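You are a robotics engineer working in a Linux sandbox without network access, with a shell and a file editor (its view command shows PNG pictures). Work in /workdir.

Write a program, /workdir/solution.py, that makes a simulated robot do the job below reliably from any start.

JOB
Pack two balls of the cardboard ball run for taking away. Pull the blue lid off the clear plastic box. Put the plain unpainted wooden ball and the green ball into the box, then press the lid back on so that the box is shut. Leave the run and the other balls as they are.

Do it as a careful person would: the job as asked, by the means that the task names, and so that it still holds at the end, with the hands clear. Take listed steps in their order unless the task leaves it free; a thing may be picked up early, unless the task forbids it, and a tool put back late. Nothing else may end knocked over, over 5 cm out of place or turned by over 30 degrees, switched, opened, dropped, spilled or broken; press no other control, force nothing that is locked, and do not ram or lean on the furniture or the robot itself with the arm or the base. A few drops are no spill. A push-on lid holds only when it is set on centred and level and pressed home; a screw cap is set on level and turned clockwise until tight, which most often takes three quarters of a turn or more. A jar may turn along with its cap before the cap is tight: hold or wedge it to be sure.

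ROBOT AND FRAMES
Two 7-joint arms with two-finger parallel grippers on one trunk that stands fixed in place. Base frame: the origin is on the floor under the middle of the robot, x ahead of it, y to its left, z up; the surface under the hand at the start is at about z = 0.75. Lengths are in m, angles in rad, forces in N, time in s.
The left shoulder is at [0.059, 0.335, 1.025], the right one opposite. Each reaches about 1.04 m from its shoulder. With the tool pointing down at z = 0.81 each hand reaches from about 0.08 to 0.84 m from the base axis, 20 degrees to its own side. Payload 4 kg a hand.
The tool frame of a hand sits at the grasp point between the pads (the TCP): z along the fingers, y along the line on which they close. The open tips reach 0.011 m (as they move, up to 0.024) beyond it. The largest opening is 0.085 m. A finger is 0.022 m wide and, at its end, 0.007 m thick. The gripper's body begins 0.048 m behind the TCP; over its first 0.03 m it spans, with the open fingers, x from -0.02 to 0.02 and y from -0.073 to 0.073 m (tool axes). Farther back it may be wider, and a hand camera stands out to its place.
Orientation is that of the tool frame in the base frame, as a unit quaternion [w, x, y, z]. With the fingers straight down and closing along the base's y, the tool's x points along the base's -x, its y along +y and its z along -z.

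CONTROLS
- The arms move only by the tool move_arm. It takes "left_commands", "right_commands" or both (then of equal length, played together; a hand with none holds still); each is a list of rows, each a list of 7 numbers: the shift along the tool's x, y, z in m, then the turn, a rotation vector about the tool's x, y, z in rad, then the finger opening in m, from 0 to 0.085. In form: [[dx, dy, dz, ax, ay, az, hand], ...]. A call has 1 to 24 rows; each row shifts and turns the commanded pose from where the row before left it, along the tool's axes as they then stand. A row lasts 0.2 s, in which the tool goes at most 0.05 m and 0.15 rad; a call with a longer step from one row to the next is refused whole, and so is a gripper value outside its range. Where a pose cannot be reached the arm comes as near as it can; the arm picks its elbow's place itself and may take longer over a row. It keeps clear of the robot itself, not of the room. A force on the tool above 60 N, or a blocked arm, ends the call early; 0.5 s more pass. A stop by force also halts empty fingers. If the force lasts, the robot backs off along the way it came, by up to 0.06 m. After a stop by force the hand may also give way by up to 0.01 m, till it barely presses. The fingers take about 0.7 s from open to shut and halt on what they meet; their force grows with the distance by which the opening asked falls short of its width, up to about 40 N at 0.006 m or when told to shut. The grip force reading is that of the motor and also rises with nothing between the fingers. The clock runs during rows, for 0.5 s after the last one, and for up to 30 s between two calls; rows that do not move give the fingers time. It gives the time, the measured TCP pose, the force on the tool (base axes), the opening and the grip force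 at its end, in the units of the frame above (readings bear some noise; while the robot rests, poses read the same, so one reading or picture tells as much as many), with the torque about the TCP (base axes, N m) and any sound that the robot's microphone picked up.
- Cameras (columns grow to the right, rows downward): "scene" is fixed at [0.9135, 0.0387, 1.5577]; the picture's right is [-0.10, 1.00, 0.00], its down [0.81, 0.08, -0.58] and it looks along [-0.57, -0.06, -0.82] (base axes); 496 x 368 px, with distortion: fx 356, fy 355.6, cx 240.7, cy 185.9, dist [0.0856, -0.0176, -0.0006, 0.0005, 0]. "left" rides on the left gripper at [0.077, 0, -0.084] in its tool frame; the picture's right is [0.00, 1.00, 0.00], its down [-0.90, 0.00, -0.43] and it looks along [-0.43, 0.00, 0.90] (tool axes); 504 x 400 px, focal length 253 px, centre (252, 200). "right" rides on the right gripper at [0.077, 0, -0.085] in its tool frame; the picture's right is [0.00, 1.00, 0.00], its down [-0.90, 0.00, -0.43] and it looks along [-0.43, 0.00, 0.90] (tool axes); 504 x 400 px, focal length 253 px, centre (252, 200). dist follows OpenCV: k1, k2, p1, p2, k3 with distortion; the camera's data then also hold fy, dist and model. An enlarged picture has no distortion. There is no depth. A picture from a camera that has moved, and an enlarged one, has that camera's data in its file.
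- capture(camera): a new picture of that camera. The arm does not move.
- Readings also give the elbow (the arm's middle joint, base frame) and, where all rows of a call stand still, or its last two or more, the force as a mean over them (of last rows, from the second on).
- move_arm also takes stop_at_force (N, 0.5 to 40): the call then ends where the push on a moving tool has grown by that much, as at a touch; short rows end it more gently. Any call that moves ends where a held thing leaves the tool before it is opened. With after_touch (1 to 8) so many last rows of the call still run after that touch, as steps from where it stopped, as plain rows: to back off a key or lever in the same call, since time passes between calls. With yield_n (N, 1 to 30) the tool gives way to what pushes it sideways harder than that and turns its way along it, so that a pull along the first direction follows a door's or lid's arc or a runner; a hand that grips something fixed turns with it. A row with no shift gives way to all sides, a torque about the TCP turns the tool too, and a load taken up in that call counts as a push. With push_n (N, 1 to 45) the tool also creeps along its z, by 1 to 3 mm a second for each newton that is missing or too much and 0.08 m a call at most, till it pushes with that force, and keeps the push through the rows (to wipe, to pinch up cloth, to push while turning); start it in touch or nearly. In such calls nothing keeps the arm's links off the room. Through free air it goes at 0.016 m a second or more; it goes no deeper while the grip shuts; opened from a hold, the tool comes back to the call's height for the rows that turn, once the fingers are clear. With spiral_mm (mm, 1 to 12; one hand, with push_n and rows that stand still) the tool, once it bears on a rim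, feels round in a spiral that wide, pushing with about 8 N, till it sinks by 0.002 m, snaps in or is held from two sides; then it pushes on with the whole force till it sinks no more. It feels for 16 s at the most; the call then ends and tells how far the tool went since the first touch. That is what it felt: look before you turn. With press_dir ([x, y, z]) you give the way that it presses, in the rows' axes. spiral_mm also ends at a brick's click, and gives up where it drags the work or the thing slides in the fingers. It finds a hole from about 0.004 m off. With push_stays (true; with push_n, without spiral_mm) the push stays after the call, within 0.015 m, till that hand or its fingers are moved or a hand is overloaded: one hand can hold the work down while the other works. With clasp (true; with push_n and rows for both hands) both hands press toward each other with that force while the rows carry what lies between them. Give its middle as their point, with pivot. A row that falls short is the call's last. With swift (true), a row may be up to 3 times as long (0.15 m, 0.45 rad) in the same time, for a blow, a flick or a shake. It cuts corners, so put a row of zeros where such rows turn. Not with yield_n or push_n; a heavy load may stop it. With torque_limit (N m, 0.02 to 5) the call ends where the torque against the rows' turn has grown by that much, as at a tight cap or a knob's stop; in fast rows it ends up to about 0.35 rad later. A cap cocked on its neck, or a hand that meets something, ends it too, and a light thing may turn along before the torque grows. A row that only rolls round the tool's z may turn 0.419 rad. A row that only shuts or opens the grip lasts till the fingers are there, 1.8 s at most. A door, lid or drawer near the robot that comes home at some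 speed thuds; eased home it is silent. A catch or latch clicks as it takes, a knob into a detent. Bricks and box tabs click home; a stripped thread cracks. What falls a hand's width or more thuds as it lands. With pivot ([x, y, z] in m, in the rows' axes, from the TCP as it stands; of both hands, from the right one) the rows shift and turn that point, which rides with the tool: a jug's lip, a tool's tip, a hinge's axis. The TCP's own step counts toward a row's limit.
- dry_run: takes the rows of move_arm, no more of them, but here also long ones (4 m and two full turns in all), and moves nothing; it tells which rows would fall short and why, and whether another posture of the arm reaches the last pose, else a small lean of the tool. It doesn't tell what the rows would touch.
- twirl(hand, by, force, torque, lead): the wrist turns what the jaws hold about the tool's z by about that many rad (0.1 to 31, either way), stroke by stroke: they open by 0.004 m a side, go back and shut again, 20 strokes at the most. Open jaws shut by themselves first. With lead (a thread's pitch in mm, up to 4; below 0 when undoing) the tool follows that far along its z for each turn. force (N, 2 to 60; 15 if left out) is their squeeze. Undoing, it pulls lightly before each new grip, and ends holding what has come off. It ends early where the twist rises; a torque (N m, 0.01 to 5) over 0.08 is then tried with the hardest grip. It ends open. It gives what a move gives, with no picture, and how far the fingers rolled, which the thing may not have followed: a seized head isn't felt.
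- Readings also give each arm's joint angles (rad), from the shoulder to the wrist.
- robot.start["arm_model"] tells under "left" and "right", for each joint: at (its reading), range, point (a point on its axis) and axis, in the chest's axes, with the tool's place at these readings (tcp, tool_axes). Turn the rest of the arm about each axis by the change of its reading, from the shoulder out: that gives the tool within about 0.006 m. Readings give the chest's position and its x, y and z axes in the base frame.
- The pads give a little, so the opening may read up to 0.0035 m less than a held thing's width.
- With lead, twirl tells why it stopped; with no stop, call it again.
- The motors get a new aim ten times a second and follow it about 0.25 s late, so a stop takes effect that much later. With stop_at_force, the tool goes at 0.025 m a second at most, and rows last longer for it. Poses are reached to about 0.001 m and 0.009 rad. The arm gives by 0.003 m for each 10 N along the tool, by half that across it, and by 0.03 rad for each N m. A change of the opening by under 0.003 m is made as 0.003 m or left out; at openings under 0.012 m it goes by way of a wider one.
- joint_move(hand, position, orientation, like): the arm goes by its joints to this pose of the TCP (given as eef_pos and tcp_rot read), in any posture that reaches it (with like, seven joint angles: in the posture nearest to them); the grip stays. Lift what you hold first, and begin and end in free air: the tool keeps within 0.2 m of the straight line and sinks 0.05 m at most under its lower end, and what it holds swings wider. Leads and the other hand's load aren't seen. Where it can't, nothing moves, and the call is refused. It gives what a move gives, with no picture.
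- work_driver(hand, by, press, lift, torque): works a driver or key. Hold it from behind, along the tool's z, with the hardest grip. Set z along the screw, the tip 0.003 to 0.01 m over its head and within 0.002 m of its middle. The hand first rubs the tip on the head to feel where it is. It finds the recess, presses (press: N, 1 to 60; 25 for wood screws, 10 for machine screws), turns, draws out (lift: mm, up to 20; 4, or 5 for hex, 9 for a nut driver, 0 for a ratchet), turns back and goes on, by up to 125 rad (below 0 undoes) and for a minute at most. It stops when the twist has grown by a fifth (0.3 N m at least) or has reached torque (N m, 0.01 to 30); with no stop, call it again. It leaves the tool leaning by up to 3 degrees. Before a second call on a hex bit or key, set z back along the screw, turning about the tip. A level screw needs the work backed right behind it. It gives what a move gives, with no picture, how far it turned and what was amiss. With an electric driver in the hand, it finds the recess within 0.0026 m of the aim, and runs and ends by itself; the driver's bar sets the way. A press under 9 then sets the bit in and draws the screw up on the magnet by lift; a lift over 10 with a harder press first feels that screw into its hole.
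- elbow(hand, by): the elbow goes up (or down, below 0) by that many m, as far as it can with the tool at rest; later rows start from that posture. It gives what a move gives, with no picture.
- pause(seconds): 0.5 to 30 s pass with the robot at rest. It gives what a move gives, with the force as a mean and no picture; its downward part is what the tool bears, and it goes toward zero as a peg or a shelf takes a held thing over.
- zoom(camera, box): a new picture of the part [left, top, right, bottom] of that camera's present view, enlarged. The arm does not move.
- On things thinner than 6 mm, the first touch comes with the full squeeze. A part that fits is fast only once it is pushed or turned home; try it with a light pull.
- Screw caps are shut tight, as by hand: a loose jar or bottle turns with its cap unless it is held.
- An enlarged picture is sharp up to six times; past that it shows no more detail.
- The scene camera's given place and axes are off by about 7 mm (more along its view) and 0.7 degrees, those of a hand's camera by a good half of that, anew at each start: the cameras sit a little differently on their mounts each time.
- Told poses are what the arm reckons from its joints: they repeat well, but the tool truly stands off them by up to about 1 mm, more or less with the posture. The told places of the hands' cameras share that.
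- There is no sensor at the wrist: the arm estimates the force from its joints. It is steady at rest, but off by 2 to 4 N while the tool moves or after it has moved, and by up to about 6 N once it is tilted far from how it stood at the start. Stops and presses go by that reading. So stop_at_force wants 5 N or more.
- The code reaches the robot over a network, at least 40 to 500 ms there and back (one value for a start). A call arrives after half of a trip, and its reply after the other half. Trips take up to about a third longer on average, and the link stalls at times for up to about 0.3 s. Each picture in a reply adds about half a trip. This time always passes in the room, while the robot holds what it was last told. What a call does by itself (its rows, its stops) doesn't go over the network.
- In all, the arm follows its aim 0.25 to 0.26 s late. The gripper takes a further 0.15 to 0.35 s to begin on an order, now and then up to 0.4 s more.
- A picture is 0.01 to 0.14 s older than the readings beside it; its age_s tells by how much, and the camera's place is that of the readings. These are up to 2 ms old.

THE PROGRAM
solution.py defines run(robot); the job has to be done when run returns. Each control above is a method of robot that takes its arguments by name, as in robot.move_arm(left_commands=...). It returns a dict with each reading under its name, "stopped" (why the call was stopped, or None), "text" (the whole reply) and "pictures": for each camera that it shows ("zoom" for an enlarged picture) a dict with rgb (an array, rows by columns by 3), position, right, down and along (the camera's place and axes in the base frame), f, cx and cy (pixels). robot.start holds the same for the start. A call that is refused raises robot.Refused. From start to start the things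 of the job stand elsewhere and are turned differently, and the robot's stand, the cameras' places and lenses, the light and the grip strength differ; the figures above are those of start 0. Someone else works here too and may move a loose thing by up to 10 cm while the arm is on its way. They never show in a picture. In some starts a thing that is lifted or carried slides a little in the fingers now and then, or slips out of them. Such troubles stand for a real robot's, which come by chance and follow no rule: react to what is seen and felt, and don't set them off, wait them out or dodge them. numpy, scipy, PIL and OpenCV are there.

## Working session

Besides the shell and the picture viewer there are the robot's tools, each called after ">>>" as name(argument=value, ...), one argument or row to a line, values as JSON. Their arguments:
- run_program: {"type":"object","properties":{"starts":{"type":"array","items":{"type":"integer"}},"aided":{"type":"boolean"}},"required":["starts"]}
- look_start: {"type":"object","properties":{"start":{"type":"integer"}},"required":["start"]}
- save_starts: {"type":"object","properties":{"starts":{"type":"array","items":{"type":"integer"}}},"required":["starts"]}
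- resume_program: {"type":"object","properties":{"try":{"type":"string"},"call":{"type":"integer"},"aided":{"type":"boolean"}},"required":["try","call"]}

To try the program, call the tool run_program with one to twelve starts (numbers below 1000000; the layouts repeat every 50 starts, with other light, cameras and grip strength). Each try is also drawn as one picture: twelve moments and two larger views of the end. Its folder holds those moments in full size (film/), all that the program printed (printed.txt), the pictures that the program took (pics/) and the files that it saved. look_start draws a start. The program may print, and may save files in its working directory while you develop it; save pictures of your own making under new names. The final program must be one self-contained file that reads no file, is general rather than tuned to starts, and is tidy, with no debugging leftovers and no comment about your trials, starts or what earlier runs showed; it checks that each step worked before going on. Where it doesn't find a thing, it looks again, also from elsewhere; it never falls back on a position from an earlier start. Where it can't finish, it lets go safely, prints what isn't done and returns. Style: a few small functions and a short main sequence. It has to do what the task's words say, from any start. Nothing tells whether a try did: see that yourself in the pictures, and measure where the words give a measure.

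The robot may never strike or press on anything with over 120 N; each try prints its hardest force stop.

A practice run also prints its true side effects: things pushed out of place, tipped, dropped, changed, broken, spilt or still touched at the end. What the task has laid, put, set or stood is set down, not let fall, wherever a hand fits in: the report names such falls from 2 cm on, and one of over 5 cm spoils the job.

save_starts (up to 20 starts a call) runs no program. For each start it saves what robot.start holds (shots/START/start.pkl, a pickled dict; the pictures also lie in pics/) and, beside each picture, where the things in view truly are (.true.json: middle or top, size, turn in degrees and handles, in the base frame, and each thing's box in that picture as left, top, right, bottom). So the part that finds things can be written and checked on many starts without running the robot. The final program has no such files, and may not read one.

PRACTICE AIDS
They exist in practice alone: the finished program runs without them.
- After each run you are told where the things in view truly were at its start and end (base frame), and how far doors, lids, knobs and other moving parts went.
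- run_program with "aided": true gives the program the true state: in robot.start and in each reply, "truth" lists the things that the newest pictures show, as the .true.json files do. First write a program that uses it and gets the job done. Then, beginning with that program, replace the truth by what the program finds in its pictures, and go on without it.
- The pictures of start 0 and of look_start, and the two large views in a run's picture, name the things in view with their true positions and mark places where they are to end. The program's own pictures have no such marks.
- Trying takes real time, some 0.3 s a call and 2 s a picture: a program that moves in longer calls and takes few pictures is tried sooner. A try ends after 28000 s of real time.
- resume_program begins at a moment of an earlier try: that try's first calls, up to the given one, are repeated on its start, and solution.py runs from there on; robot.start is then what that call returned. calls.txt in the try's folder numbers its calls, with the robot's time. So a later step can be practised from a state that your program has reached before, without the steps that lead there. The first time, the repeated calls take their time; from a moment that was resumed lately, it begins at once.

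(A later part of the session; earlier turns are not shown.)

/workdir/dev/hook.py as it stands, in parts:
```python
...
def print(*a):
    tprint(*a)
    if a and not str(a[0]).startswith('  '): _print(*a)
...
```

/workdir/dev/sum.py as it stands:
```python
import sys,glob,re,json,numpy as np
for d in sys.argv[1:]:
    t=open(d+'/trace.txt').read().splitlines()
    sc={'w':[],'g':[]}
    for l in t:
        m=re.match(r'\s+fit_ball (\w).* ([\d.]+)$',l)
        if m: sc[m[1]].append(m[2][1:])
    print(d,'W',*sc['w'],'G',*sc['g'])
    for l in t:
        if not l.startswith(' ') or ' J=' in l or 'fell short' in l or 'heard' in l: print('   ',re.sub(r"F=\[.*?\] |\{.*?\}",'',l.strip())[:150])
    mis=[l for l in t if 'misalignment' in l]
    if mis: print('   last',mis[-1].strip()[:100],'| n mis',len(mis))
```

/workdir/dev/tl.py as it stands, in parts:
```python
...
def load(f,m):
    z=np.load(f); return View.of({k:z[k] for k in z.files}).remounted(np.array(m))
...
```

>>> run_program(
  starts=[26,51,53,54,55,56,57,58,59,60],
)

```text
start 26: the program ran to its end; ended at 265 s after 159 calls; force stops 0; side effects: none; picture: runs/039_start26/film.png
truly, at the start (base frame, m): stock box middle [0.45, -0.15, 0.78], turned -90.0 degrees; wooden ball middle [0.724, -0.043, 0.778], turned -90.0 degrees; green ball middle [0.545, -0.056, 0.759], turned 139.0 degrees; lid middle [0.45, -0.15, 0.809], turned -90.0 degrees; left arrow key middle [0.661, 0.203, 0.854], slid to -0.0 (shut 0.0, open 0.002); up arrow key middle [0.673, 0.186, 0.854], slid to -0.0 (shut 0.0, open 0.002); carrying handle middle [0.627, 0.192, 0.793], turned to 0.0 degrees (shut 0.0, open 90.0); down arrow key middle [0.684, 0.169, 0.854], slid to -0.0 (shut 0.0, open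 0.002); alt key middle [0.589, 0.306, 0.854], slid to -0.0 (shut 0.0, open 0.002); right arrow key middle [0.696, 0.152, 0.854], slid to -0.0 (shut 0.0, open 0.002); fn key middle [0.577, 0.323, 0.854], slid to -0.0 (shut 0.0, open 0.002); comma key middle [0.671, 0.228, 0.854], slid to -0.0 (shut 0.0, open 0.002); full stop key middle [0.68, 0.215, 0.854], slid to -0.0 (shut 0.0, open 0.002); slash key middle [0.69, 0.201, 0.854], slid to -0.0 (shut 0.0, open 0.002); ctrl key middle [0.565, 0.34, 0.854], slid to -0.0 (shut 0.0, open 0.002); right shift key middle [0.708, 0.175, 0.854], slid to -0.0 (shut 0.0, open 0.002)
truly, at the end (base frame, m): stock box middle [0.451, -0.15, 0.78], turned -90.0 degrees; wooden ball middle [0.453, -0.122, 0.763], turned -89.0 degrees; green ball middle [0.451, -0.162, 0.763], turned 168.0 degrees; lid middle [0.451, -0.15, 0.809], turned -90.0 degrees; craft stick middle [0.495, -0.55, 0.751], turned -78.0 degrees; cardboard ball run middle [0.808, -0.27, 0.855], turned -90.0 degrees; blue ball middle [0.558, -0.645, 0.769], turned 90.0 degrees; ball dish middle [0.545, -0.65, 0.768], turned -90.0 degrees; yellow ball middle [0.532, -0.656, 0.769], turned -90.0 degrees; red ball middle [0.55, -0.663, 0.769], turned 90.0 degrees; carrying handle middle [0.627, 0.192, 0.793], turned to 0.0 degrees (shut 0.0, open 90.0); right shift key middle [0.708, 0.175, 0.854], slid to -0.0 (shut 0.0, open 0.002)
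truly, parts that move: left arrow key slides from 0 (shut) to 2 (open) mm: -0 at the start, -0 to -0 on the way, -0 at the end; up arrow key slides from 0 (shut) to 2 (open) mm: -0 at the start, -0 to -0 on the way, -0 at the end; carrying handle turns from 0 (shut) to 90 (open) degrees: 0 at the start, 0 to 0 on the way, 0 at the end; down arrow key slides from 0 (shut) to 2 (open) mm: -0 at the start, -0 to -0 on the way, -0 at the end; alt key slides from 0 (shut) to 2 (open) mm: -0 at the start, -0 to -0 on the way, -0 at the end; right arrow key slides from 0 (shut) to 2 (open) mm: -0 at the start, -0 to -0 on the way, -0 at the end; fn key slides from 0 (shut) to 2 (open) mm: -0 at the start, -0 to -0 on the way, -0 at the end; comma key slides from 0 (shut) to 2 (open) mm: -0 at the start, -0 to -0 on the way, -0 at the end
Try 1: the left hand lost what it held.
Both balls are in the box and it is shut.

start 51: the program ran to its end; ended at 250 s after 142 calls; force stops 0; side effects: none; picture: runs/039_start51/film.png
truly, at the start (base frame, m): stock box middle [0.5, -0.05, 0.78], turned -90.0 degrees; wooden ball middle [0.774, 0.057, 0.778], turned -90.0 degrees; green ball middle [0.519, 0.133, 0.759], turned 59.0 degrees; lid middle [0.5, -0.05, 0.809], turned -90.0 degrees; craft stick middle [0.545, -0.45, 0.751], turned -78.0 degrees; space key middle [0.675, 0.354, 0.854], slid to -0.0 (shut 0.0, open 0.002); alt key middle [0.639, 0.406, 0.854], slid to -0.0 (shut 0.0, open 0.002); fn key middle [0.627, 0.423, 0.854], slid to -0.0 (shut 0.0, open 0.002); left arrow key middle [0.711, 0.303, 0.854], slid to -0.0 (shut 0.0, open 0.002); ctrl key middle [0.615, 0.44, 0.854], slid to -0.0 (shut 0.0, open 0.002); up arrow key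 middle [0.723, 0.286, 0.854], slid to -0.0 (shut 0.0, open 0.002); down arrow key middle [0.735, 0.269, 0.854], slid to -0.0 (shut 0.0, open 0.002); V key middle [0.683, 0.383, 0.854], slid to -0.0 (shut 0.0, open 0.002); B key middle [0.692, 0.369, 0.854], slid to -0.0 (shut 0.0, open 0.002); C key middle [0.673, 0.396, 0.854], slid to -0.0 (shut 0.0, open 0.002); N key middle [0.702, 0.356, 0.854], slid to -0.0 (shut 0.0, open 0.002)
truly, at the end (base frame, m): stock box middle [0.5, -0.05, 0.78], turned -90.0 degrees; wooden ball middle [0.5, -0.022, 0.763], turned -100.0 degrees; green ball middle [0.499, -0.062, 0.763], turned 72.0 degrees; lid middle [0.5, -0.05, 0.809], turned -90.0 degrees; craft stick middle [0.545, -0.45, 0.751], turned -78.0 degrees; cardboard ball run middle [0.857, -0.17, 0.855], turned -90.0 degrees; right arrow key middle [0.746, 0.252, 0.854], slid to -0.0 (shut 0.0, open 0.002); down arrow key middle [0.735, 0.269, 0.854], slid to -0.0 (shut 0.0, open 0.002); up arrow key middle [0.723, 0.286, 0.854], slid to -0.0 (shut 0.0, open 0.002); left arrow key middle [0.711, 0.303, 0.854], slid to -0.0 (shut 0.0, open 0.002); carrying handle middle [0.677, 0.292, 0.793], turned to 0.0 degrees (shut 0.0, open 90.0); right shift key middle [0.758, 0.275, 0.854], slid to -0.0 (shut 0.0, open 0.002)
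truly, parts that move: space key slides from 0 (shut) to 2 (open) mm: -0 at the start, -0 to -0 on the way, -0 at the end; alt key slides from 0 (shut) to 2 (open) mm: -0 at the start, -0 to -0 on the way, -0 at the end; fn key slides from 0 (shut) to 2 (open) mm: -0 at the start, -0 to -0 on the way, -0 at the end; left arrow key slides from 0 (shut) to 2 (open) mm: -0 at the start, -0 to -0 on the way, -0 at the end; ctrl key slides from 0 (shut) to 2 (open) mm: -0 at the start, -0 to -0 on the way, -0 at the end; up arrow key slides from 0 (shut) to 2 (open) mm: -0 at the start, -0 to -0 on the way, -0 at the end; down arrow key slides from 0 (shut) to 2 (open) mm: -0 at the start, -0 to -0 on the way, -0 at the end; V key slides from 0 (shut) to 2 (open) mm: -0 at the start, -0 to -0 on the way, -0 at the end
Both balls are in the box and it is shut.

start 53: the program ran to its end; ended at 211 s after 137 calls; force stops 0; side effects: none; picture: runs/039_start53/film.png
truly, at the start (base frame, m): stock box middle [0.45, -0.1, 0.78], turned -90.0 degrees; wooden ball middle [0.724, 0.007, 0.778], turned -90.0 degrees; green ball middle [0.581, 0.002, 0.759], turned -89.0 degrees; lid middle [0.45, -0.1, 0.809], turned -90.0 degrees; left arrow key middle [0.661, 0.253, 0.854], slid to -0.0 (shut 0.0, open 0.002); space key middle [0.625, 0.304, 0.854], slid to -0.0 (shut 0.0, open 0.002); up arrow key middle [0.673, 0.236, 0.854], slid to -0.0 (shut 0.0, open 0.002); down arrow key middle [0.685, 0.219, 0.854], slid to -0.0 (shut 0.0, open 0.002); right arrow key middle [0.696, 0.202, 0.854], slid to -0.0 (shut 0.0, open 0.002); alt key middle [0.589, 0.356, 0.854], slid to -0.0 (shut 0.0, open 0.002); M key middle [0.661, 0.292, 0.854],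 slid to -0.0 (shut 0.0, open 0.002); comma key middle [0.671, 0.278, 0.854], slid to -0.0 (shut 0.0, open 0.002); N key middle [0.652, 0.306, 0.854], slid to -0.0 (shut 0.0, open 0.002); full stop key middle [0.68, 0.265, 0.854], slid to -0.0 (shut 0.0, open 0.002); B key middle [0.642, 0.319, 0.854], slid to -0.0 (shut 0.0, open 0.002); fn key middle [0.577, 0.373, 0.854], slid to -0.0 (shut 0.0, open 0.002)
truly, at the end (base frame, m): stock box middle [0.449, -0.099, 0.78], turned -90.0 degrees; wooden ball middle [0.45, -0.072, 0.763], turned -87.0 degrees; green ball middle [0.448, -0.113, 0.763], turned -66.0 degrees; lid middle [0.449, -0.099, 0.809], turned -90.0 degrees; craft stick middle [0.495, -0.5, 0.751], turned -78.0 degrees; cardboard ball run middle [0.807, -0.219, 0.855], turned -90.0 degrees; blue ball middle [0.558, -0.595, 0.769], turned 90.0 degrees; ball dish middle [0.545, -0.6, 0.768], turned -90.0 degrees; yellow ball middle [0.532, -0.606, 0.769], turned -90.0 degrees; right arrow key middle [0.696, 0.202, 0.854], slid to -0.0 (shut 0.0, open 0.002); down arrow key middle [0.685, 0.219, 0.854], slid to -0.0 (shut 0.0, open 0.002); red ball middle [0.55, -0.613, 0.769], turned 90.0 degrees; up arrow key middle [0.673, 0.236, 0.854], slid to -0.0 (shut 0.0, open 0.002); left arrow key middle [0.661, 0.253, 0.854], slid to -0.0 (shut 0.0, open 0.002); carrying handle middle [0.627, 0.242, 0.793], turned to 0.0 degrees (shut 0.0, open 90.0); right shift key middle [0.708, 0.225, 0.854], slid to -0.0 (shut 0.0, open 0.002)
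truly, parts that move: left arrow key slides from 0 (shut) to 2 (open) mm: -0 at the start, -0 to -0 on the way, -0 at the end; space key slides from 0 (shut) to 2 (open) mm: -0 at the start, -0 to -0 on the way, -0 at the end; up arrow key slides from 0 (shut) to 2 (open) mm: -0 at the start, -0 to -0 on the way, -0 at the end; down arrow key slides from 0 (shut) to 2 (open) mm: -0 at the start, -0 to -0 on the way, -0 at the end; right arrow key slides from 0 (shut) to 2 (open) mm: -0 at the start, -0 to -0 on the way, -0 at the end; alt key slides from 0 (shut) to 2 (open) mm: -0 at the start, -0 to -0 on the way, -0 at the end; M key slides from 0 (shut) to 2 (open) mm: -0 at the start, -0 to -0 on the way, -0 at the end; comma key slides from 0 (shut) to 2 (open) mm: -0 at the start, -0 to -0 on the way, -0 at the end
Both balls are in the box and it is shut.

start 54: the program ran to its end; ended at 282 s after 144 calls; force stops 0; side effects: none; picture: runs/039_start54/film.png
truly, at the start (base frame, m): stock box middle [0.45, -0.1, 0.78], turned -90.0 degrees; wooden ball middle [0.724, 0.007, 0.778], turned -90.0 degrees; green ball middle [0.525, 0.023, 0.759], turned -18.0 degrees; lid middle [0.45, -0.1, 0.809], turned -90.0 degrees; left arrow key middle [0.661, 0.253, 0.854], slid to -0.0 (shut 0.0, open 0.002); up arrow key middle [0.673, 0.236, 0.854], slid to -0.0 (shut 0.0, open 0.002); down arrow key middle [0.685, 0.219, 0.854], slid to -0.0 (shut 0.0, open 0.002); right arrow key middle [0.696, 0.202, 0.854], slid to -0.0 (shut 0.0, open 0.002); space key middle [0.625, 0.304, 0.854], slid to -0.0 (shut 0.0, open 0.002); craft stick middle [0.495, -0.5, 0.751], turned -78.0 degrees; full stop key middle [0.68, 0.265, 0.854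], slid to -0.0 (shut 0.0, open 0.002); slash key middle [0.69, 0.251, 0.854], slid to -0.0 (shut 0.0, open 0.002); comma key middle [0.671, 0.278, 0.854], slid to -0.0 (shut 0.0, open 0.002); M key middle [0.661, 0.292, 0.854], slid to -0.0 (shut 0.0, open 0.002); right shift key middle [0.708, 0.225, 0.854], slid to -0.0 (shut 0.0, open 0.002); carrying handle middle [0.627, 0.242, 0.793], turned to 0.0 degrees (shut 0.0, open 90.0)
truly, at the end (base frame, m): stock box middle [0.451, -0.099, 0.78], turned -90.0 degrees; wooden ball middle [0.451, -0.071, 0.763], turned -87.0 degrees; green ball middle [0.451, -0.112, 0.763], turned -10.0 degrees; lid middle [0.451, -0.099, 0.809], turned -90.0 degrees; craft stick middle [0.495, -0.5, 0.751], turned -78.0 degrees; cardboard ball run middle [0.807, -0.22, 0.855], turned -90.0 degrees; right arrow key middle [0.696, 0.202, 0.854], slid to -0.0 (shut 0.0, open 0.002); down arrow key middle [0.685, 0.219, 0.854], slid to -0.0 (shut 0.0, open 0.002); up arrow key middle [0.673, 0.236, 0.854], slid to -0.0 (shut 0.0, open 0.002); left arrow key middle [0.661, 0.253, 0.854], slid to -0.0 (shut 0.0, open 0.002); carrying handle middle [0.627, 0.242, 0.793], turned to 0.0 degrees (shut 0.0, open 90.0); right shift key middle [0.708, 0.225, 0.854], slid to -0.0 (shut 0.0, open 0.002)
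truly, parts that move: left arrow key slides from 0 (shut) to 2 (open) mm: -0 at the start, -0 to -0 on the way, -0 at the end; up arrow key slides from 0 (shut) to 2 (open) mm: -0 at the start, -0 to -0 on the way, -0 at the end; down arrow key slides from 0 (shut) to 2 (open) mm: -0 at the start, -0 to -0 on the way, -0 at the end; right arrow key slides from 0 (shut) to 2 (open) mm: -0 at the start, -0 to -0 on the way, -0 at the end; space key slides from 0 (shut) to 2 (open) mm: -0 at the start, -0 to -0 on the way, -0 at the end; full stop key slides from 0 (shut) to 2 (open) mm: -0 at the start, -0 to -0 on the way, -0 at the end; slash key slides from 0 (shut) to 2 (open) mm: -0 at the start, -0 to -0 on the way, -0 at the end; comma key slides from 0 (shut) to 2 (open) mm: -0 at the start, -0 to -0 on the way, -0 at the end
Both balls are in the box and it is shut.

start 55: the program ran to its end; ended at 226 s after 140 calls; force stops 0; side effects: none; picture: runs/039_start55/film.png
truly, at the start (base frame, m): stock box middle [0.45, -0.15, 0.78], turned -90.0 degrees; wooden ball middle [0.724, -0.043, 0.778], turned -90.0 degrees; green ball middle [0.55, -0.028, 0.759], turned -47.0 degrees; lid middle [0.45, -0.15, 0.809], turned -90.0 degrees; craft stick middle [0.495, -0.55, 0.751], turned -78.0 degrees; space key middle [0.625, 0.254, 0.854], slid to -0.0 (shut 0.0, open 0.002); cardboard ball run middle [0.807, -0.269, 0.855], turned -90.0 degrees; alt key middle [0.589, 0.306, 0.854], slid to -0.0 (shut 0.0, open 0.002); left arrow key middle [0.661, 0.203, 0.854], slid to -0.0 (shut 0.0, open 0.002); fn key middle [0.577, 0.323, 0.854], slid to -0.0 (shut 0.0, open 0.002); up arrow key middle [0.673, 0.186, 0.854], slid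 to -0.0 (shut 0.0, open 0.002); ctrl key middle [0.565, 0.34, 0.854], slid to -0.0 (shut 0.0, open 0.002); down arrow key middle [0.684, 0.169, 0.854], slid to -0.0 (shut 0.0, open 0.002); B key middle [0.642, 0.269, 0.854], slid to -0.0 (shut 0.0, open 0.002); N key middle [0.652, 0.256, 0.854], slid to -0.0 (shut 0.0, open 0.002); V key middle [0.633, 0.283, 0.854], slid to -0.0 (shut 0.0, open 0.002)
truly, at the end (base frame, m): stock box middle [0.451, -0.149, 0.78], turned -90.0 degrees; wooden ball middle [0.454, -0.121, 0.763], turned -89.0 degrees; green ball middle [0.453, -0.161, 0.763], turned -20.0 degrees; lid middle [0.451, -0.149, 0.809], turned -90.0 degrees; craft stick middle [0.495, -0.55, 0.751], turned -78.0 degrees; cardboard ball run middle [0.807, -0.27, 0.855], turned -90.0 degrees; blue ball middle [0.558, -0.645, 0.769], turned 90.0 degrees; ball dish middle [0.545, -0.65, 0.768], turned -90.0 degrees; right arrow key middle [0.696, 0.152, 0.854], slid to -0.0 (shut 0.0, open 0.002); yellow ball middle [0.532, -0.656, 0.769], turned -90.0 degrees; down arrow key middle [0.684, 0.169, 0.854], slid to -0.0 (shut 0.0, open 0.002); red ball middle [0.55, -0.663, 0.769], turned 90.0 degrees; up arrow key middle [0.673, 0.186, 0.854], slid to -0.0 (shut 0.0, open 0.002); left arrow key middle [0.661, 0.203, 0.854], slid to -0.0 (shut 0.0, open 0.002); carrying handle middle [0.627, 0.192, 0.793], turned to 0.0 degrees (shut 0.0, open 90.0); right shift key middle [0.708, 0.175, 0.854], slid to -0.0 (shut 0.0, open 0.002)
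truly, parts that move: space key slides from 0 (shut) to 2 (open) mm: -0 at the start, -0 to -0 on the way, -0 at the end; alt key slides from 0 (shut) to 2 (open) mm: -0 at the start, -0 to -0 on the way, -0 at the end; left arrow key slides from 0 (shut) to 2 (open) mm: -0 at the start, -0 to -0 on the way, -0 at the end; fn key slides from 0 (shut) to 2 (open) mm: -0 at the start, -0 to -0 on the way, -0 at the end; up arrow key slides from 0 (shut) to 2 (open) mm: -0 at the start, -0 to -0 on the way, -0 at the end; ctrl key slides from 0 (shut) to 2 (open) mm: -0 at the start, -0 to -0 on the way, -0 at the end; down arrow key slides from 0 (shut) to 2 (open) mm: -0 at the start, -0 to -0 on the way, -0 at the end; B key slides from 0 (shut) to 2 (open) mm: -0 at the start, -0 to -0 on the way, -0 at the end
Both balls are in the box and it is shut.

start 56: the program ran to its end; ended at 213 s after 140 calls; force stops 0; side effects: none; picture: runs/039_start56/film.png
truly, at the start (base frame, m): stock box middle [0.45, -0.1, 0.78], turned -90.0 degrees; wooden ball middle [0.724, 0.007, 0.778], turned -90.0 degrees; green ball middle [0.624, -0.066, 0.759], turned 17.0 degrees; space key middle [0.625, 0.304, 0.854], slid to -0.0 (shut 0.0, open 0.002); left arrow key middle [0.661, 0.253, 0.854], slid to -0.0 (shut 0.0, open 0.002); up arrow key middle [0.673, 0.236, 0.854], slid to -0.0 (shut 0.0, open 0.002); down arrow key middle [0.685, 0.219, 0.854], slid to -0.0 (shut 0.0, open 0.002); alt key middle [0.589, 0.356, 0.854], slid to -0.0 (shut 0.0, open 0.002); M key middle [0.661, 0.292, 0.854], slid to -0.0 (shut 0.0, open 0.002); N key middle [0.652, 0.306, 0.854], slid to -0.0 (shut 0.0, open 0.002); comma key middle [0.671, 0.278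, 0.854], slid to -0.0 (shut 0.0, open 0.002); B key middle [0.642, 0.319, 0.854], slid to -0.0 (shut 0.0, open 0.002); full stop key middle [0.68, 0.265, 0.854], slid to -0.0 (shut 0.0, open 0.002); V key middle [0.633, 0.333, 0.854], slid to -0.0 (shut 0.0, open 0.002); right arrow key middle [0.696, 0.202, 0.854], slid to -0.0 (shut 0.0, open 0.002); slash key middle [0.69, 0.251, 0.854], slid to -0.0 (shut 0.0, open 0.002)
truly, at the end (base frame, m): stock box middle [0.451, -0.1, 0.78], turned -90.0 degrees; wooden ball middle [0.451, -0.072, 0.763], turned -95.0 degrees; green ball middle [0.45, -0.113, 0.763], turned 43.0 degrees; lid middle [0.451, -0.1, 0.809], turned -90.0 degrees; craft stick middle [0.495, -0.5, 0.751], turned -78.0 degrees; cardboard ball run middle [0.807, -0.219, 0.855], turned -90.0 degrees; blue ball middle [0.558, -0.595, 0.769], turned 90.0 degrees; ball dish middle [0.545, -0.6, 0.768], turned -90.0 degrees; yellow ball middle [0.532, -0.606, 0.769], turned -90.0 degrees; right arrow key middle [0.696, 0.202, 0.854], slid to -0.0 (shut 0.0, open 0.002); down arrow key middle [0.685, 0.219, 0.854], slid to -0.0 (shut 0.0, open 0.002); red ball middle [0.55, -0.613, 0.769], turned 90.0 degrees; up arrow key middle [0.673, 0.236, 0.854], slid to -0.0 (shut 0.0, open 0.002); left arrow key middle [0.661, 0.253, 0.854], slid to -0.0 (shut 0.0, open 0.002); carrying handle middle [0.627, 0.242, 0.793], turned to 0.0 degrees (shut 0.0, open 90.0); right shift key middle [0.708, 0.225, 0.854], slid to -0.0 (shut 0.0, open 0.002)
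truly, parts that move: space key slides from 0 (shut) to 2 (open) mm: -0 at the start, -0 to -0 on the way, -0 at the end; left arrow key slides from 0 (shut) to 2 (open) mm: -0 at the start, -0 to -0 on the way, -0 at the end; up arrow key slides from 0 (shut) to 2 (open) mm: -0 at the start, -0 to -0 on the way, -0 at the end; down arrow key slides from 0 (shut) to 2 (open) mm: -0 at the start, -0 to -0 on the way, -0 at the end; alt key slides from 0 (shut) to 2 (open) mm: -0 at the start, -0 to -0 on the way, -0 at the end; M key slides from 0 (shut) to 2 (open) mm: -0 at the start, -0 to -0 on the way, -0 at the end; N key slides from 0 (shut) to 2 (open) mm: -0 at the start, -0 to -0 on the way, -0 at the end; comma key slides from 0 (shut) to 2 (open) mm: -0 at the start, -0 to -0 on the way, -0 at the end
Both balls are in the box and it is shut.

start 57: the program ran to its end; ended at 266 s after 137 calls; force stops 0; side effects: none; picture: runs/039_start57/film.png
truly, at the start (base frame, m): stock box middle [0.45, -0.1, 0.78], turned -90.0 degrees; wooden ball middle [0.724, 0.007, 0.778], turned -90.0 degrees; green ball middle [0.479, 0.054, 0.759], turned -106.0 degrees; lid middle [0.45, -0.1, 0.809], turned -90.0 degrees; left arrow key middle [0.661, 0.253, 0.854], slid to -0.0 (shut 0.0, open 0.002); up arrow key middle [0.673, 0.236, 0.854], slid to -0.0 (shut 0.0, open 0.002); down arrow key middle [0.685, 0.219, 0.854], slid to -0.0 (shut 0.0, open 0.002); right arrow key middle [0.696, 0.202, 0.854], slid to -0.0 (shut 0.0, open 0.002); space key middle [0.625, 0.304, 0.854], slid to -0.0 (shut 0.0, open 0.002); full stop key middle [0.68, 0.265, 0.854], slid to -0.0 (shut 0.0, open 0.002); comma key middle [0.671, 0.278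, 0.854], slid to -0.0 (shut 0.0, open 0.002); slash key middle [0.69, 0.251, 0.854], slid to -0.0 (shut 0.0, open 0.002); carrying handle middle [0.627, 0.242, 0.793], turned to 0.0 degrees (shut 0.0, open 90.0); M key middle [0.661, 0.292, 0.854], slid to -0.0 (shut 0.0, open 0.002); N key middle [0.652, 0.306, 0.854], slid to -0.0 (shut 0.0, open 0.002); right shift key middle [0.708, 0.225, 0.854], slid to -0.0 (shut 0.0, open 0.002)
truly, at the end (base frame, m): stock box middle [0.45, -0.099, 0.78], turned -90.0 degrees; wooden ball middle [0.453, -0.072, 0.763], turned -89.0 degrees; green ball middle [0.452, -0.113, 0.763], turned -81.0 degrees; lid middle [0.45, -0.099, 0.809], turned -90.0 degrees; craft stick middle [0.495, -0.5, 0.751], turned -78.0 degrees; cardboard ball run middle [0.807, -0.22, 0.855], turned -90.0 degrees; blue ball middle [0.558, -0.595, 0.769], turned 90.0 degrees; ball dish middle [0.545, -0.6, 0.768], turned -90.0 degrees; yellow ball middle [0.532, -0.606, 0.769], turned -90.0 degrees; right arrow key middle [0.696, 0.202, 0.854], slid to -0.0 (shut 0.0, open 0.002); down arrow key middle [0.685, 0.219, 0.854], slid to -0.0 (shut 0.0, open 0.002); red ball middle [0.55, -0.613, 0.769], turned 90.0 degrees; up arrow key middle [0.673, 0.236, 0.854], slid to -0.0 (shut 0.0, open 0.002); left arrow key middle [0.661, 0.253, 0.854], slid to -0.0 (shut 0.0, open 0.002); carrying handle middle [0.627, 0.242, 0.793], turned to 0.0 degrees (shut 0.0, open 90.0); right shift key middle [0.708, 0.225, 0.854], slid to -0.0 (shut 0.0, open 0.002)
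truly, parts that move: left arrow key slides from 0 (shut) to 2 (open) mm: -0 at the start, -0 to -0 on the way, -0 at the end; up arrow key slides from 0 (shut) to 2 (open) mm: -0 at the start, -0 to -0 on the way, -0 at the end; down arrow key slides from 0 (shut) to 2 (open) mm: -0 at the start, -0 to -0 on the way, -0 at the end; right arrow key slides from 0 (shut) to 2 (open) mm: -0 at the start, -0 to -0 on the way, -0 at the end; space key slides from 0 (shut) to 2 (open) mm: -0 at the start, -0 to -0 on the way, -0 at the end; full stop key slides from 0 (shut) to 2 (open) mm: -0 at the start, -0 to -0 on the way, -0 at the end; comma key slides from 0 (shut) to 2 (open) mm: -0 at the start, -0 to -0 on the way, -0 at the end; slash key slides from 0 (shut) to 2 (open) mm: -0 at the start, -0 to -0 on the way, -0 at the end
Both balls are in the box and it is shut.

start 58: the program ran to its end; ended at 327 s after 166 calls; force stops 0; side effects: none; picture: runs/039_start58/film.png
truly, at the start (base frame, m): stock box middle [0.45, -0.15, 0.78], turned -90.0 degrees; wooden ball middle [0.724, -0.043, 0.778], turned -90.0 degrees; green ball middle [0.54, -0.133, 0.759], turned 178.0 degrees; space key middle [0.625, 0.254, 0.854], slid to -0.0 (shut 0.0, open 0.002); left arrow key middle [0.661, 0.203, 0.854], slid to -0.0 (shut 0.0, open 0.002); up arrow key middle [0.673, 0.186, 0.854], slid to -0.0 (shut 0.0, open 0.002); down arrow key middle [0.684, 0.169, 0.854], slid to -0.0 (shut 0.0, open 0.002); alt key middle [0.589, 0.306, 0.854], slid to -0.0 (shut 0.0, open 0.002); right arrow key middle [0.696, 0.152, 0.854], slid to -0.0 (shut 0.0, open 0.002); lid middle [0.45, -0.15, 0.809], turned -90.0 degrees; comma key middle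 [0.671, 0.228, 0.854], slid to -0.0 (shut 0.0, open 0.002); fn key middle [0.577, 0.323, 0.854], slid to -0.0 (shut 0.0, open 0.002); full stop key middle [0.68, 0.215, 0.854], slid to -0.0 (shut 0.0, open 0.002); slash key middle [0.69, 0.201, 0.854], slid to -0.0 (shut 0.0, open 0.002); C key middle [0.623, 0.296, 0.854], slid to -0.0 (shut 0.0, open 0.002); ctrl key middle [0.565, 0.34, 0.854], slid to -0.0 (shut 0.0, open 0.002)
truly, at the end (base frame, m): stock box middle [0.45, -0.15, 0.78], turned -90.0 degrees; wooden ball middle [0.449, -0.123, 0.763], turned -87.0 degrees; green ball middle [0.448, -0.162, 0.763], turned -148.0 degrees; lid middle [0.45, -0.15, 0.809], turned -90.0 degrees; craft stick middle [0.495, -0.55, 0.751], turned -78.0 degrees; cardboard ball run middle [0.807, -0.27, 0.855], turned -90.0 degrees; blue ball middle [0.558, -0.645, 0.769], turned 90.0 degrees; ball dish middle [0.545, -0.65, 0.768], turned -90.0 degrees; yellow ball middle [0.532, -0.656, 0.769], turned -90.0 degrees; red ball middle [0.55, -0.663, 0.769], turned 90.0 degrees; carrying handle middle [0.627, 0.192, 0.793], turned to 0.0 degrees (shut 0.0, open 90.0); right shift key middle [0.708, 0.175, 0.854], slid to -0.0 (shut 0.0, open 0.002)
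truly, parts that move: space key slides from 0 (shut) to 2 (open) mm: -0 at the start, -0 to -0 on the way, -0 at the end; left arrow key slides from 0 (shut) to 2 (open) mm: -0 at the start, -0 to -0 on the way, -0 at the end; up arrow key slides from 0 (shut) to 2 (open) mm: -0 at the start, -0 to -0 on the way, -0 at the end; down arrow key slides from 0 (shut) to 2 (open) mm: -0 at the start, -0 to -0 on the way, -0 at the end; alt key slides from 0 (shut) to 2 (open) mm: -0 at the start, -0 to -0 on the way, -0 at the end; right arrow key slides from 0 (shut) to 2 (open) mm: -0 at the start, -0 to -0 on the way, -0 at the end; comma key slides from 0 (shut) to 2 (open) mm: -0 at the start, -0 to -0 on the way, -0 at the end; fn key slides from 0 (shut) to 2 (open) mm: -0 at the start, -0 to -0 on the way, -0 at the end
Try 1: the left hand lost what it held.
Both balls are in the box and it is shut.

start 59: the program ran to its end; ended at 257 s after 137 calls; force stops 0; side effects: none; picture: runs/039_start59/film.png
truly, at the start (base frame, m): stock box middle [0.45, -0.15, 0.78], turned -90.0 degrees; wooden ball middle [0.724, -0.043, 0.778], turned -90.0 degrees; green ball middle [0.64, -0.049, 0.759], turned 108.0 degrees; lid middle [0.45, -0.15, 0.809], turned -90.0 degrees; left arrow key middle [0.661, 0.203, 0.854], slid to -0.0 (shut 0.0, open 0.002); up arrow key middle [0.673, 0.186, 0.854], slid to -0.0 (shut 0.0, open 0.002); space key middle [0.625, 0.254, 0.854], slid to -0.0 (shut 0.0, open 0.002); down arrow key middle [0.684, 0.169, 0.854], slid to -0.0 (shut 0.0, open 0.002); right arrow key middle [0.696, 0.152, 0.854], slid to -0.0 (shut 0.0, open 0.002); cardboard ball run middle [0.807, -0.269, 0.855], turned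 -90.0 degrees; comma key middle [0.671, 0.228, 0.854], slid to -0.0 (shut 0.0, open 0.002); full stop key middle [0.68, 0.215, 0.854], slid to -0.0 (shut 0.0, open 0.002); M key middle [0.661, 0.242, 0.854], slid to -0.0 (shut 0.0, open 0.002); slash key middle [0.69, 0.201, 0.854], slid to -0.0 (shut 0.0, open 0.002); N key middle [0.652, 0.256, 0.854], slid to -0.0 (shut 0.0, open 0.002); alt key middle [0.589, 0.306, 0.854], slid to -0.0 (shut 0.0, open 0.002)
truly, at the end (base frame, m): stock box middle [0.45, -0.15, 0.78], turned -90.0 degrees; wooden ball middle [0.45, -0.122, 0.763], turned -81.0 degrees; green ball middle [0.447, -0.161, 0.763], turned 132.0 degrees; lid middle [0.45, -0.15, 0.809], turned -90.0 degrees; craft stick middle [0.495, -0.55, 0.751], turned -78.0 degrees; cardboard ball run middle [0.807, -0.27, 0.855], turned -90.0 degrees; right arrow key middle [0.696, 0.152, 0.854], slid to -0.0 (shut 0.0, open 0.002); ball dish middle [0.545, -0.65, 0.768], turned -90.0 degrees; down arrow key middle [0.684, 0.169, 0.854], slid to -0.0 (shut 0.0, open 0.002); up arrow key middle [0.673, 0.186, 0.854], slid to -0.0 (shut 0.0, open 0.002); left arrow key middle [0.661, 0.203, 0.854], slid to -0.0 (shut 0.0, open 0.002); carrying handle middle [0.627, 0.192, 0.793], turned to 0.0 degrees (shut 0.0, open 90.0); right shift key middle [0.708, 0.175, 0.854], slid to -0.0 (shut 0.0, open 0.002)
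truly, parts that move: left arrow key slides from 0 (shut) to 2 (open) mm: -0 at the start, -0 to -0 on the way, -0 at the end; up arrow key slides from 0 (shut) to 2 (open) mm: -0 at the start, -0 to -0 on the way, -0 at the end; space key slides from 0 (shut) to 2 (open) mm: -0 at the start, -0 to -0 on the way, -0 at the end; down arrow key slides from 0 (shut) to 2 (open) mm: -0 at the start, -0 to -0 on the way, -0 at the end; right arrow key slides from 0 (shut) to 2 (open) mm: -0 at the start, -0 to -0 on the way, -0 at the end; comma key slides from 0 (shut) to 2 (open) mm: -0 at the start, -0 to -0 on the way, -0 at the end; full stop key slides from 0 (shut) to 2 (open) mm: -0 at the start, -0 to -0 on the way, -0 at the end; M key slides from 0 (shut) to 2 (open) mm: -0 at the start, -0 to -0 on the way, -0 at the end
Both balls are in the box and it is shut.

start 60: the program ran to its end; ended at 228 s after 149 calls; force stops 0; side effects: none; picture: runs/039_start60/film.png
truly, at the start (base frame, m): stock box middle [0.45, -0.1, 0.78], turned -90.0 degrees; wooden ball middle [0.724, 0.007, 0.778], turned -90.0 degrees; green ball middle [0.551, 0.03, 0.759], turned -149.0 degrees; space key middle [0.625, 0.304, 0.854], slid to -0.0 (shut 0.0, open 0.002); alt key middle [0.589, 0.356, 0.854], slid to -0.0 (shut 0.0, open 0.002); left arrow key middle [0.661, 0.253, 0.854], slid to -0.0 (shut 0.0, open 0.002); fn key middle [0.577, 0.373, 0.854], slid to -0.0 (shut 0.0, open 0.002); up arrow key middle [0.673, 0.236, 0.854], slid to -0.0 (shut 0.0, open 0.002); ctrl key middle [0.565, 0.39, 0.854], slid to -0.0 (shut 0.0, open 0.002); lid middle [0.45, -0.1, 0.809], turned -90.0 degrees; B key middle [0.642, 0.319, 0.854],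 slid to -0.0 (shut 0.0, open 0.002); V key middle [0.633, 0.333, 0.854], slid to -0.0 (shut 0.0, open 0.002); N key middle [0.652, 0.306, 0.854], slid to -0.0 (shut 0.0, open 0.002); C key middle [0.623, 0.346, 0.854], slid to -0.0 (shut 0.0, open 0.002); M key middle [0.661, 0.292, 0.854], slid to -0.0 (shut 0.0, open 0.002); down arrow key middle [0.685, 0.219, 0.854], slid to -0.0 (shut 0.0, open 0.002)
truly, at the end (base frame, m): stock box middle [0.451, -0.099, 0.78], turned -90.0 degrees; wooden ball middle [0.45, -0.071, 0.763], turned -86.0 degrees; green ball middle [0.449, -0.111, 0.763], turned -127.0 degrees; lid middle [0.451, -0.099, 0.809], turned -90.0 degrees; craft stick middle [0.495, -0.5, 0.751], turned -78.0 degrees; cardboard ball run middle [0.807, -0.22, 0.855], turned -90.0 degrees; blue ball middle [0.558, -0.595, 0.769], turned 90.0 degrees; right arrow key middle [0.696, 0.202, 0.854], slid to -0.0 (shut 0.0, open 0.002); ball dish middle [0.545, -0.6, 0.768], turned -90.0 degrees; yellow ball middle [0.532, -0.606, 0.769], turned -90.0 degrees; down arrow key middle [0.685, 0.219, 0.854], slid to -0.0 (shut 0.0, open 0.002); red ball middle [0.55, -0.613, 0.769], turned 90.0 degrees; up arrow key middle [0.673, 0.236, 0.854], slid to -0.0 (shut 0.0, open 0.002); left arrow key middle [0.661, 0.253, 0.854], slid to -0.0 (shut 0.0, open 0.002); carrying handle middle [0.627, 0.242, 0.793], turned to 0.0 degrees (shut 0.0, open 90.0); right shift key middle [0.708, 0.225, 0.854], slid to -0.0 (shut 0.0, open 0.002)
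truly, parts that move: space key slides from 0 (shut) to 2 (open) mm: -0 at the start, -0 to -0 on the way, -0 at the end; alt key slides from 0 (shut) to 2 (open) mm: -0 at the start, -0 to -0 on the way, -0 at the end; left arrow key slides from 0 (shut) to 2 (open) mm: -0 at the start, -0 to -0 on the way, -0 at the end; fn key slides from 0 (shut) to 2 (open) mm: -0 at the start, -0 to -0 on the way, -0 at the end; up arrow key slides from 0 (shut) to 2 (open) mm: -0 at the start, -0 to -0 on the way, -0 at the end; ctrl key slides from 0 (shut) to 2 (open) mm: -0 at the start, -0 to -0 on the way, -0 at the end; B key slides from 0 (shut) to 2 (open) mm: -0 at the start, -0 to -0 on the way, -0 at the end; V key slides from 0 (shut) to 2 (open) mm: -0 at the start, -0 to -0 on the way, -0 at the end
Both balls are in the box and it is shut.
```

```bash
cd /workdir; python3 dev/sum.py runs/039_* | grep -v "J=" | cut -c1-170 | head -90
```

```text
runs/039_start26 W .84 .90 .87 G .97 .97 .96
    #35 t=61.2 l [0.4073, -0.147, 0.8727] w=0.0121   ['heard: pop']
    Try 1: the left hand lost what it held.
    #150 t=252.6 l [0.4522, -0.1473, 0.8372] w=0.0000   ['heard: snap']
    Both balls are in the box and it is shut.
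   last misalignment 0.0004 [ 0.3405  0.1296  0.0474 -0.733   0.3348 -4.4823] | n mis 8
runs/039_start51 W .85 .89 .88 G .97 .97 .96
    #37 t=64.7 l [0.4568, -0.0463, 0.8725] w=0.0121   ['heard: pop']
    #133 t=236.7 l [0.498, -0.047, 0.8368] w=0.0000   ['heard: snap']
    Both balls are in the box and it is shut.
   last misalignment 0.0004 [ 0.2757  0.0694 -0.0701 -0.2369  0.0768  4.8388] | n mis 8
runs/039_start53 W .84 .90 .90 G .97 .97 .96
    #35 t=54.4 l [0.4064, -0.0955, 0.8729] w=0.0120   ['heard: pop']
    #128 t=200.3 l [0.4504, -0.098, 0.8373] w=0.0000   ['heard: snap']
    Both balls are in the box and it is shut.
   last misalignment 0.0003 [-0.1108  0.0207 -0.0819  0.0362  0.1004  4.0772] | n mis 6
runs/039_start54 W .86 .89 .86 G .97 .97 .96
    #35 t=71.0 l [0.4083, -0.0954, 0.8724] w=0.0122   ['heard: pop']
    #135 t=267.4 l [0.4502, -0.0964, 0.8369] w=0.0000   ['heard: snap']
    Both balls are in the box and it is shut.
   last misalignment 0.0002 [-0.1422  0.1734  0.0417  0.1066  0.2596  2.1009] | n mis 9
runs/039_start55 W .82 .89 .88 G .97 .97 .96
    #36 t=61.0 l [0.4073, -0.1452, 0.8728] w=0.0120   ['heard: pop']
    #131 t=214.7 l [0.453, -0.1465, 0.8369] w=0.0000   ['heard: snap']
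    Both balls are in the box and it is shut.
   last misalignment 0.0001 [ 0.1333  0.0554  0.0398 -0.2205  0.1225 -1.2606] | n mis 7
runs/039_start56 W .84 .84 .90 G .97 .97 .96
    #35 t=54.6 l [0.4066, -0.0972, 0.8725] w=0.0120   ['heard: pop']
    #131 t=202.3 l [0.4506, -0.0982, 0.8371] w=0.0000   ['heard: snap']
    Both balls are in the box and it is shut.
   last misalignment 0.0004 [ 0.1295 -0.3885  0.0976  1.2654 -0.3779  2.6752] | n mis 8
runs/039_start57 W .47 .87 .89 .88 G .97 .97 .97
    #35 t=68.4 l [0.4079, -0.0966, 0.8726] w=0.0120   ['heard: pop']
    #128 t=251.4 l [0.4504, -0.0978, 0.8371] w=0.0000   ['heard: snap']
    Both balls are in the box and it is shut.
   last misalignment 0.0006 [-0.3333  0.6081  0.3792  0.7571 -0.4235  2.1285] | n mis 7
runs/039_start58 W .87 .89 .84 G .97 .97 .97
    #36 t=74.8 l [0.4079, -0.1465, 0.8736] w=0.0120   ['heard: pop']
    Try 1: the left hand lost what it held.
    #157 t=313.0 l [0.4501, -0.1491, 0.8373] w=0.0000   ['heard: snap']
    Both balls are in the box and it is shut.
   last misalignment 0.0004 [ 0.0703  0.2808 -0.0776 -0.2935  0.2653 -4.4001] | n mis 8
runs/039_start59 W .83 .88 .85 G .97 .97 .96
    #36 t=67.6 l [0.4072, -0.1466, 0.8728] w=0.0119   ['heard: pop']
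    #128 t=242.8 l [0.4496, -0.1474, 0.8377] w=0.0000   ['heard: snap']
    Both balls are in the box and it is shut.
   last misalignment 0.0002 [ 0.1653  0.135   0.0941 -0.0374  0.4163  0.9307] | n mis 6
runs/039_start60 W .83 .87 .86 G .97 .97 .96
    #39 t=59.7 l [0.4084, -0.0961, 0.8762] w=0.0118   ['heard: pop']
    #140 t=216.9 l [0.4512, -0.0963, 0.8377] w=0.0000   ['heard: snap']
    Both balls are in the box and it is shut.
   last misalignment 0.0004 [ 0.355   0.2119  0.0013 -0.71   -0.111  -4.2355] | n mis 9
```

View /workdir/runs/039_start26/film.png

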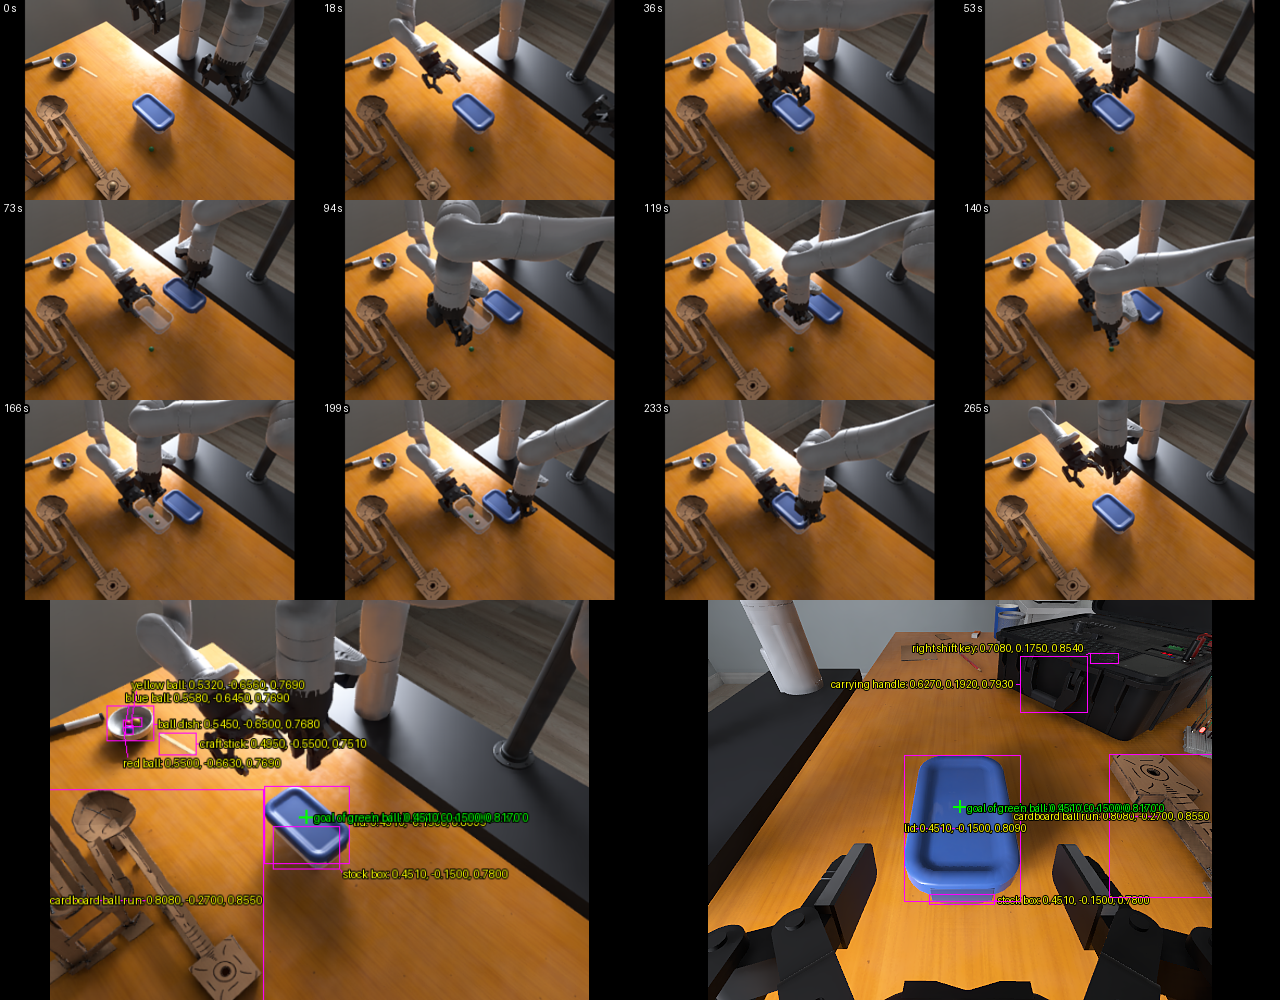

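```bash
cd /workdir; for d in runs/035_* runs/039_*; do echo -n "$d "; grep 'fit_ball green' $d/trace.txt | head -2 | sed 's/.*\[\(.*\)\].*/\1/' | tr '\n' '|'; grep 'fit_ball wood' $d/trace.txt | head -2 | sed 's/.*\[\(.*\)\].*/\1/' | tr '\n' '|'; echo; done; python3 - <<'EOF'
import glob,json
n=0;d=0
for f in glob.glob('/workdir/runs/039_*/pics/*.json'):
    if 'true' in f: continue
    j=json.load(open(f)); n+=1; d+= bool(j.get('dist'))
print(n,d)
EOF
```

```text
runs/035_start22 0.5136 0.1069 0.7543|0.5123 0.1046 0.7562|0.4922 0.113  0.7628|0.489  0.1893 0.769 |
runs/035_start23 0.47   0.3307 0.7537|0.4689 0.3271 0.757 |0.7268 0.0575 0.7741|0.7245 0.058  0.7776|
runs/035_start24  0.6124 -0.007   0.7512| 0.6066 -0.0079  0.7554|0.4384 0.1142 0.7721|0.4362 0.19   0.7758|
runs/035_start25 0.6126 0.0235 0.7489|0.6047 0.0197 0.7522|0.7265 0.0076 0.7742|0.7246 0.0089 0.7772|
runs/035_start26 
runs/035_start27  0.5422 -0.0595  0.7531| 0.5418 -0.0594  0.7566| 0.7252 -0.0448  0.7781| 0.7244 -0.0437  0.7772|
runs/035_start28 0.6816 0.0145 0.7523|0.68   0.0144 0.7563|0.7747 0.0076 0.7763|0.7738 0.0072 0.7769|
runs/035_start29  0.532  -0.0468  0.7556| 0.532  -0.0476  0.7572|0.4504 0.19   0.7413|0.4411 0.1105 0.7577|
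runs/035_start50 0.466  0.0674 0.7556|0.4647 0.0651 0.7567|0.7242 0.008  0.7778|0.7234 0.0081 0.7771|
runs/035_start52 0.4811 0.2488 0.749 |0.4803 0.2435 0.7565|0.7237 0.0072 0.7776|0.7233 0.0072 0.7782|
runs/039_start26  0.5454 -0.0576  0.7533| 0.5453 -0.0572  0.7569| 0.7239 -0.0434  0.7785| 0.7239 -0.0428  0.7782|
runs/039_start51 0.5218 0.1366 0.7552|0.5202 0.1338 0.7562|0.7762 0.0587 0.7764|0.7746 0.0583 0.7774|
runs/039_start53 0.5815 0.0033 0.7541|0.5816 0.0023 0.7574|0.7233 0.008  0.7796|0.724  0.008  0.7782|
runs/039_start54 0.5286 0.0236 0.7551|0.5258 0.0225 0.7571|0.7277 0.0067 0.7744|0.7243 0.0072 0.7773|
runs/039_start55  0.5548 -0.0258  0.753 | 0.5508 -0.0282  0.7564| 0.7245 -0.0424  0.7785| 0.7236 -0.0419  0.7786|
runs/039_start56  0.6291 -0.0653  0.7522| 0.6247 -0.0666  0.7566|0.7226 0.0079 0.7794|0.7244 0.0075 0.7774|
runs/039_start57 0.4818 0.0555 0.7542|0.4803 0.0537 0.7565|0.45   0.0633 0.7565|0.7272 0.006  0.7739|
runs/039_start58  0.5466 -0.1335  0.7514| 0.5421 -0.1335  0.756 | 0.727  -0.0423  0.7769| 0.7253 -0.0416  0.778 |
runs/039_start59  0.6433 -0.0505  0.7515| 0.6415 -0.05    0.7556| 0.7243 -0.0435  0.7797| 0.7245 -0.0429  0.7779|
runs/039_start60 0.5552 0.0317 0.7547|0.5524 0.0291 0.7565|0.7247 0.0074 0.7798|0.7244 0.0072 0.7784|
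337 10
```

```bash
cd /workdir; grep -h 'fit_ball wood' runs/03[3-9]_*/trace.txt runs/02[6-8]_*/trace.txt | awk '{print $NF}' | sort -n | uniq -c | tr '\n' ';'; echo; grep -h 'fit_ball green' runs/03[3-9]_*/trace.txt | awk '{print $NF}' | sort -n | uniq -c | tr '\n' ';'; echo; grep 'fit_ball wood' runs/03[3-9]_*/trace.txt | awk '$NF>0.55 && $NF<0.81'; python3 -m pyflakes solution.py
```

```text
      1 0.34;      1 0.40;      1 0.42;      1 0.45;      1 0.46;      6 0.47;      4 0.48;      5 0.49;      2 0.50;      1 0.51;      1 0.52;      4 0.53;      5 0.54;      7 0.55;      1 0.56;      2 0.57;      1 0.58;      2 0.59;      2 0.60;      1 0.61;      2 0.64;      1 0.69;      1 0.70;      1 0.71;      1 0.74;      1 0.75;      1 0.77;      2 0.80;      1 0.81;      3 0.82;      9 0.83;     12 0.84;      8 0.85;      8 0.86;     21 0.87;     23 0.88;     24 0.89;     27 0.90;      8 0.91;      5 0.93;      6 0.94;      4 0.95;
      1 0.62;     16 0.96;     38 0.97;      3 0.98;
runs/034_start25/trace.txt:    fit_ball wooden ball [ 0.4261 -0.0577  0.7594] 0.80
runs/034_start27/trace.txt:    fit_ball wooden ball [ 0.7139 -0.0372  0.7798] 0.80
python3.13: No module named pyflakes
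```

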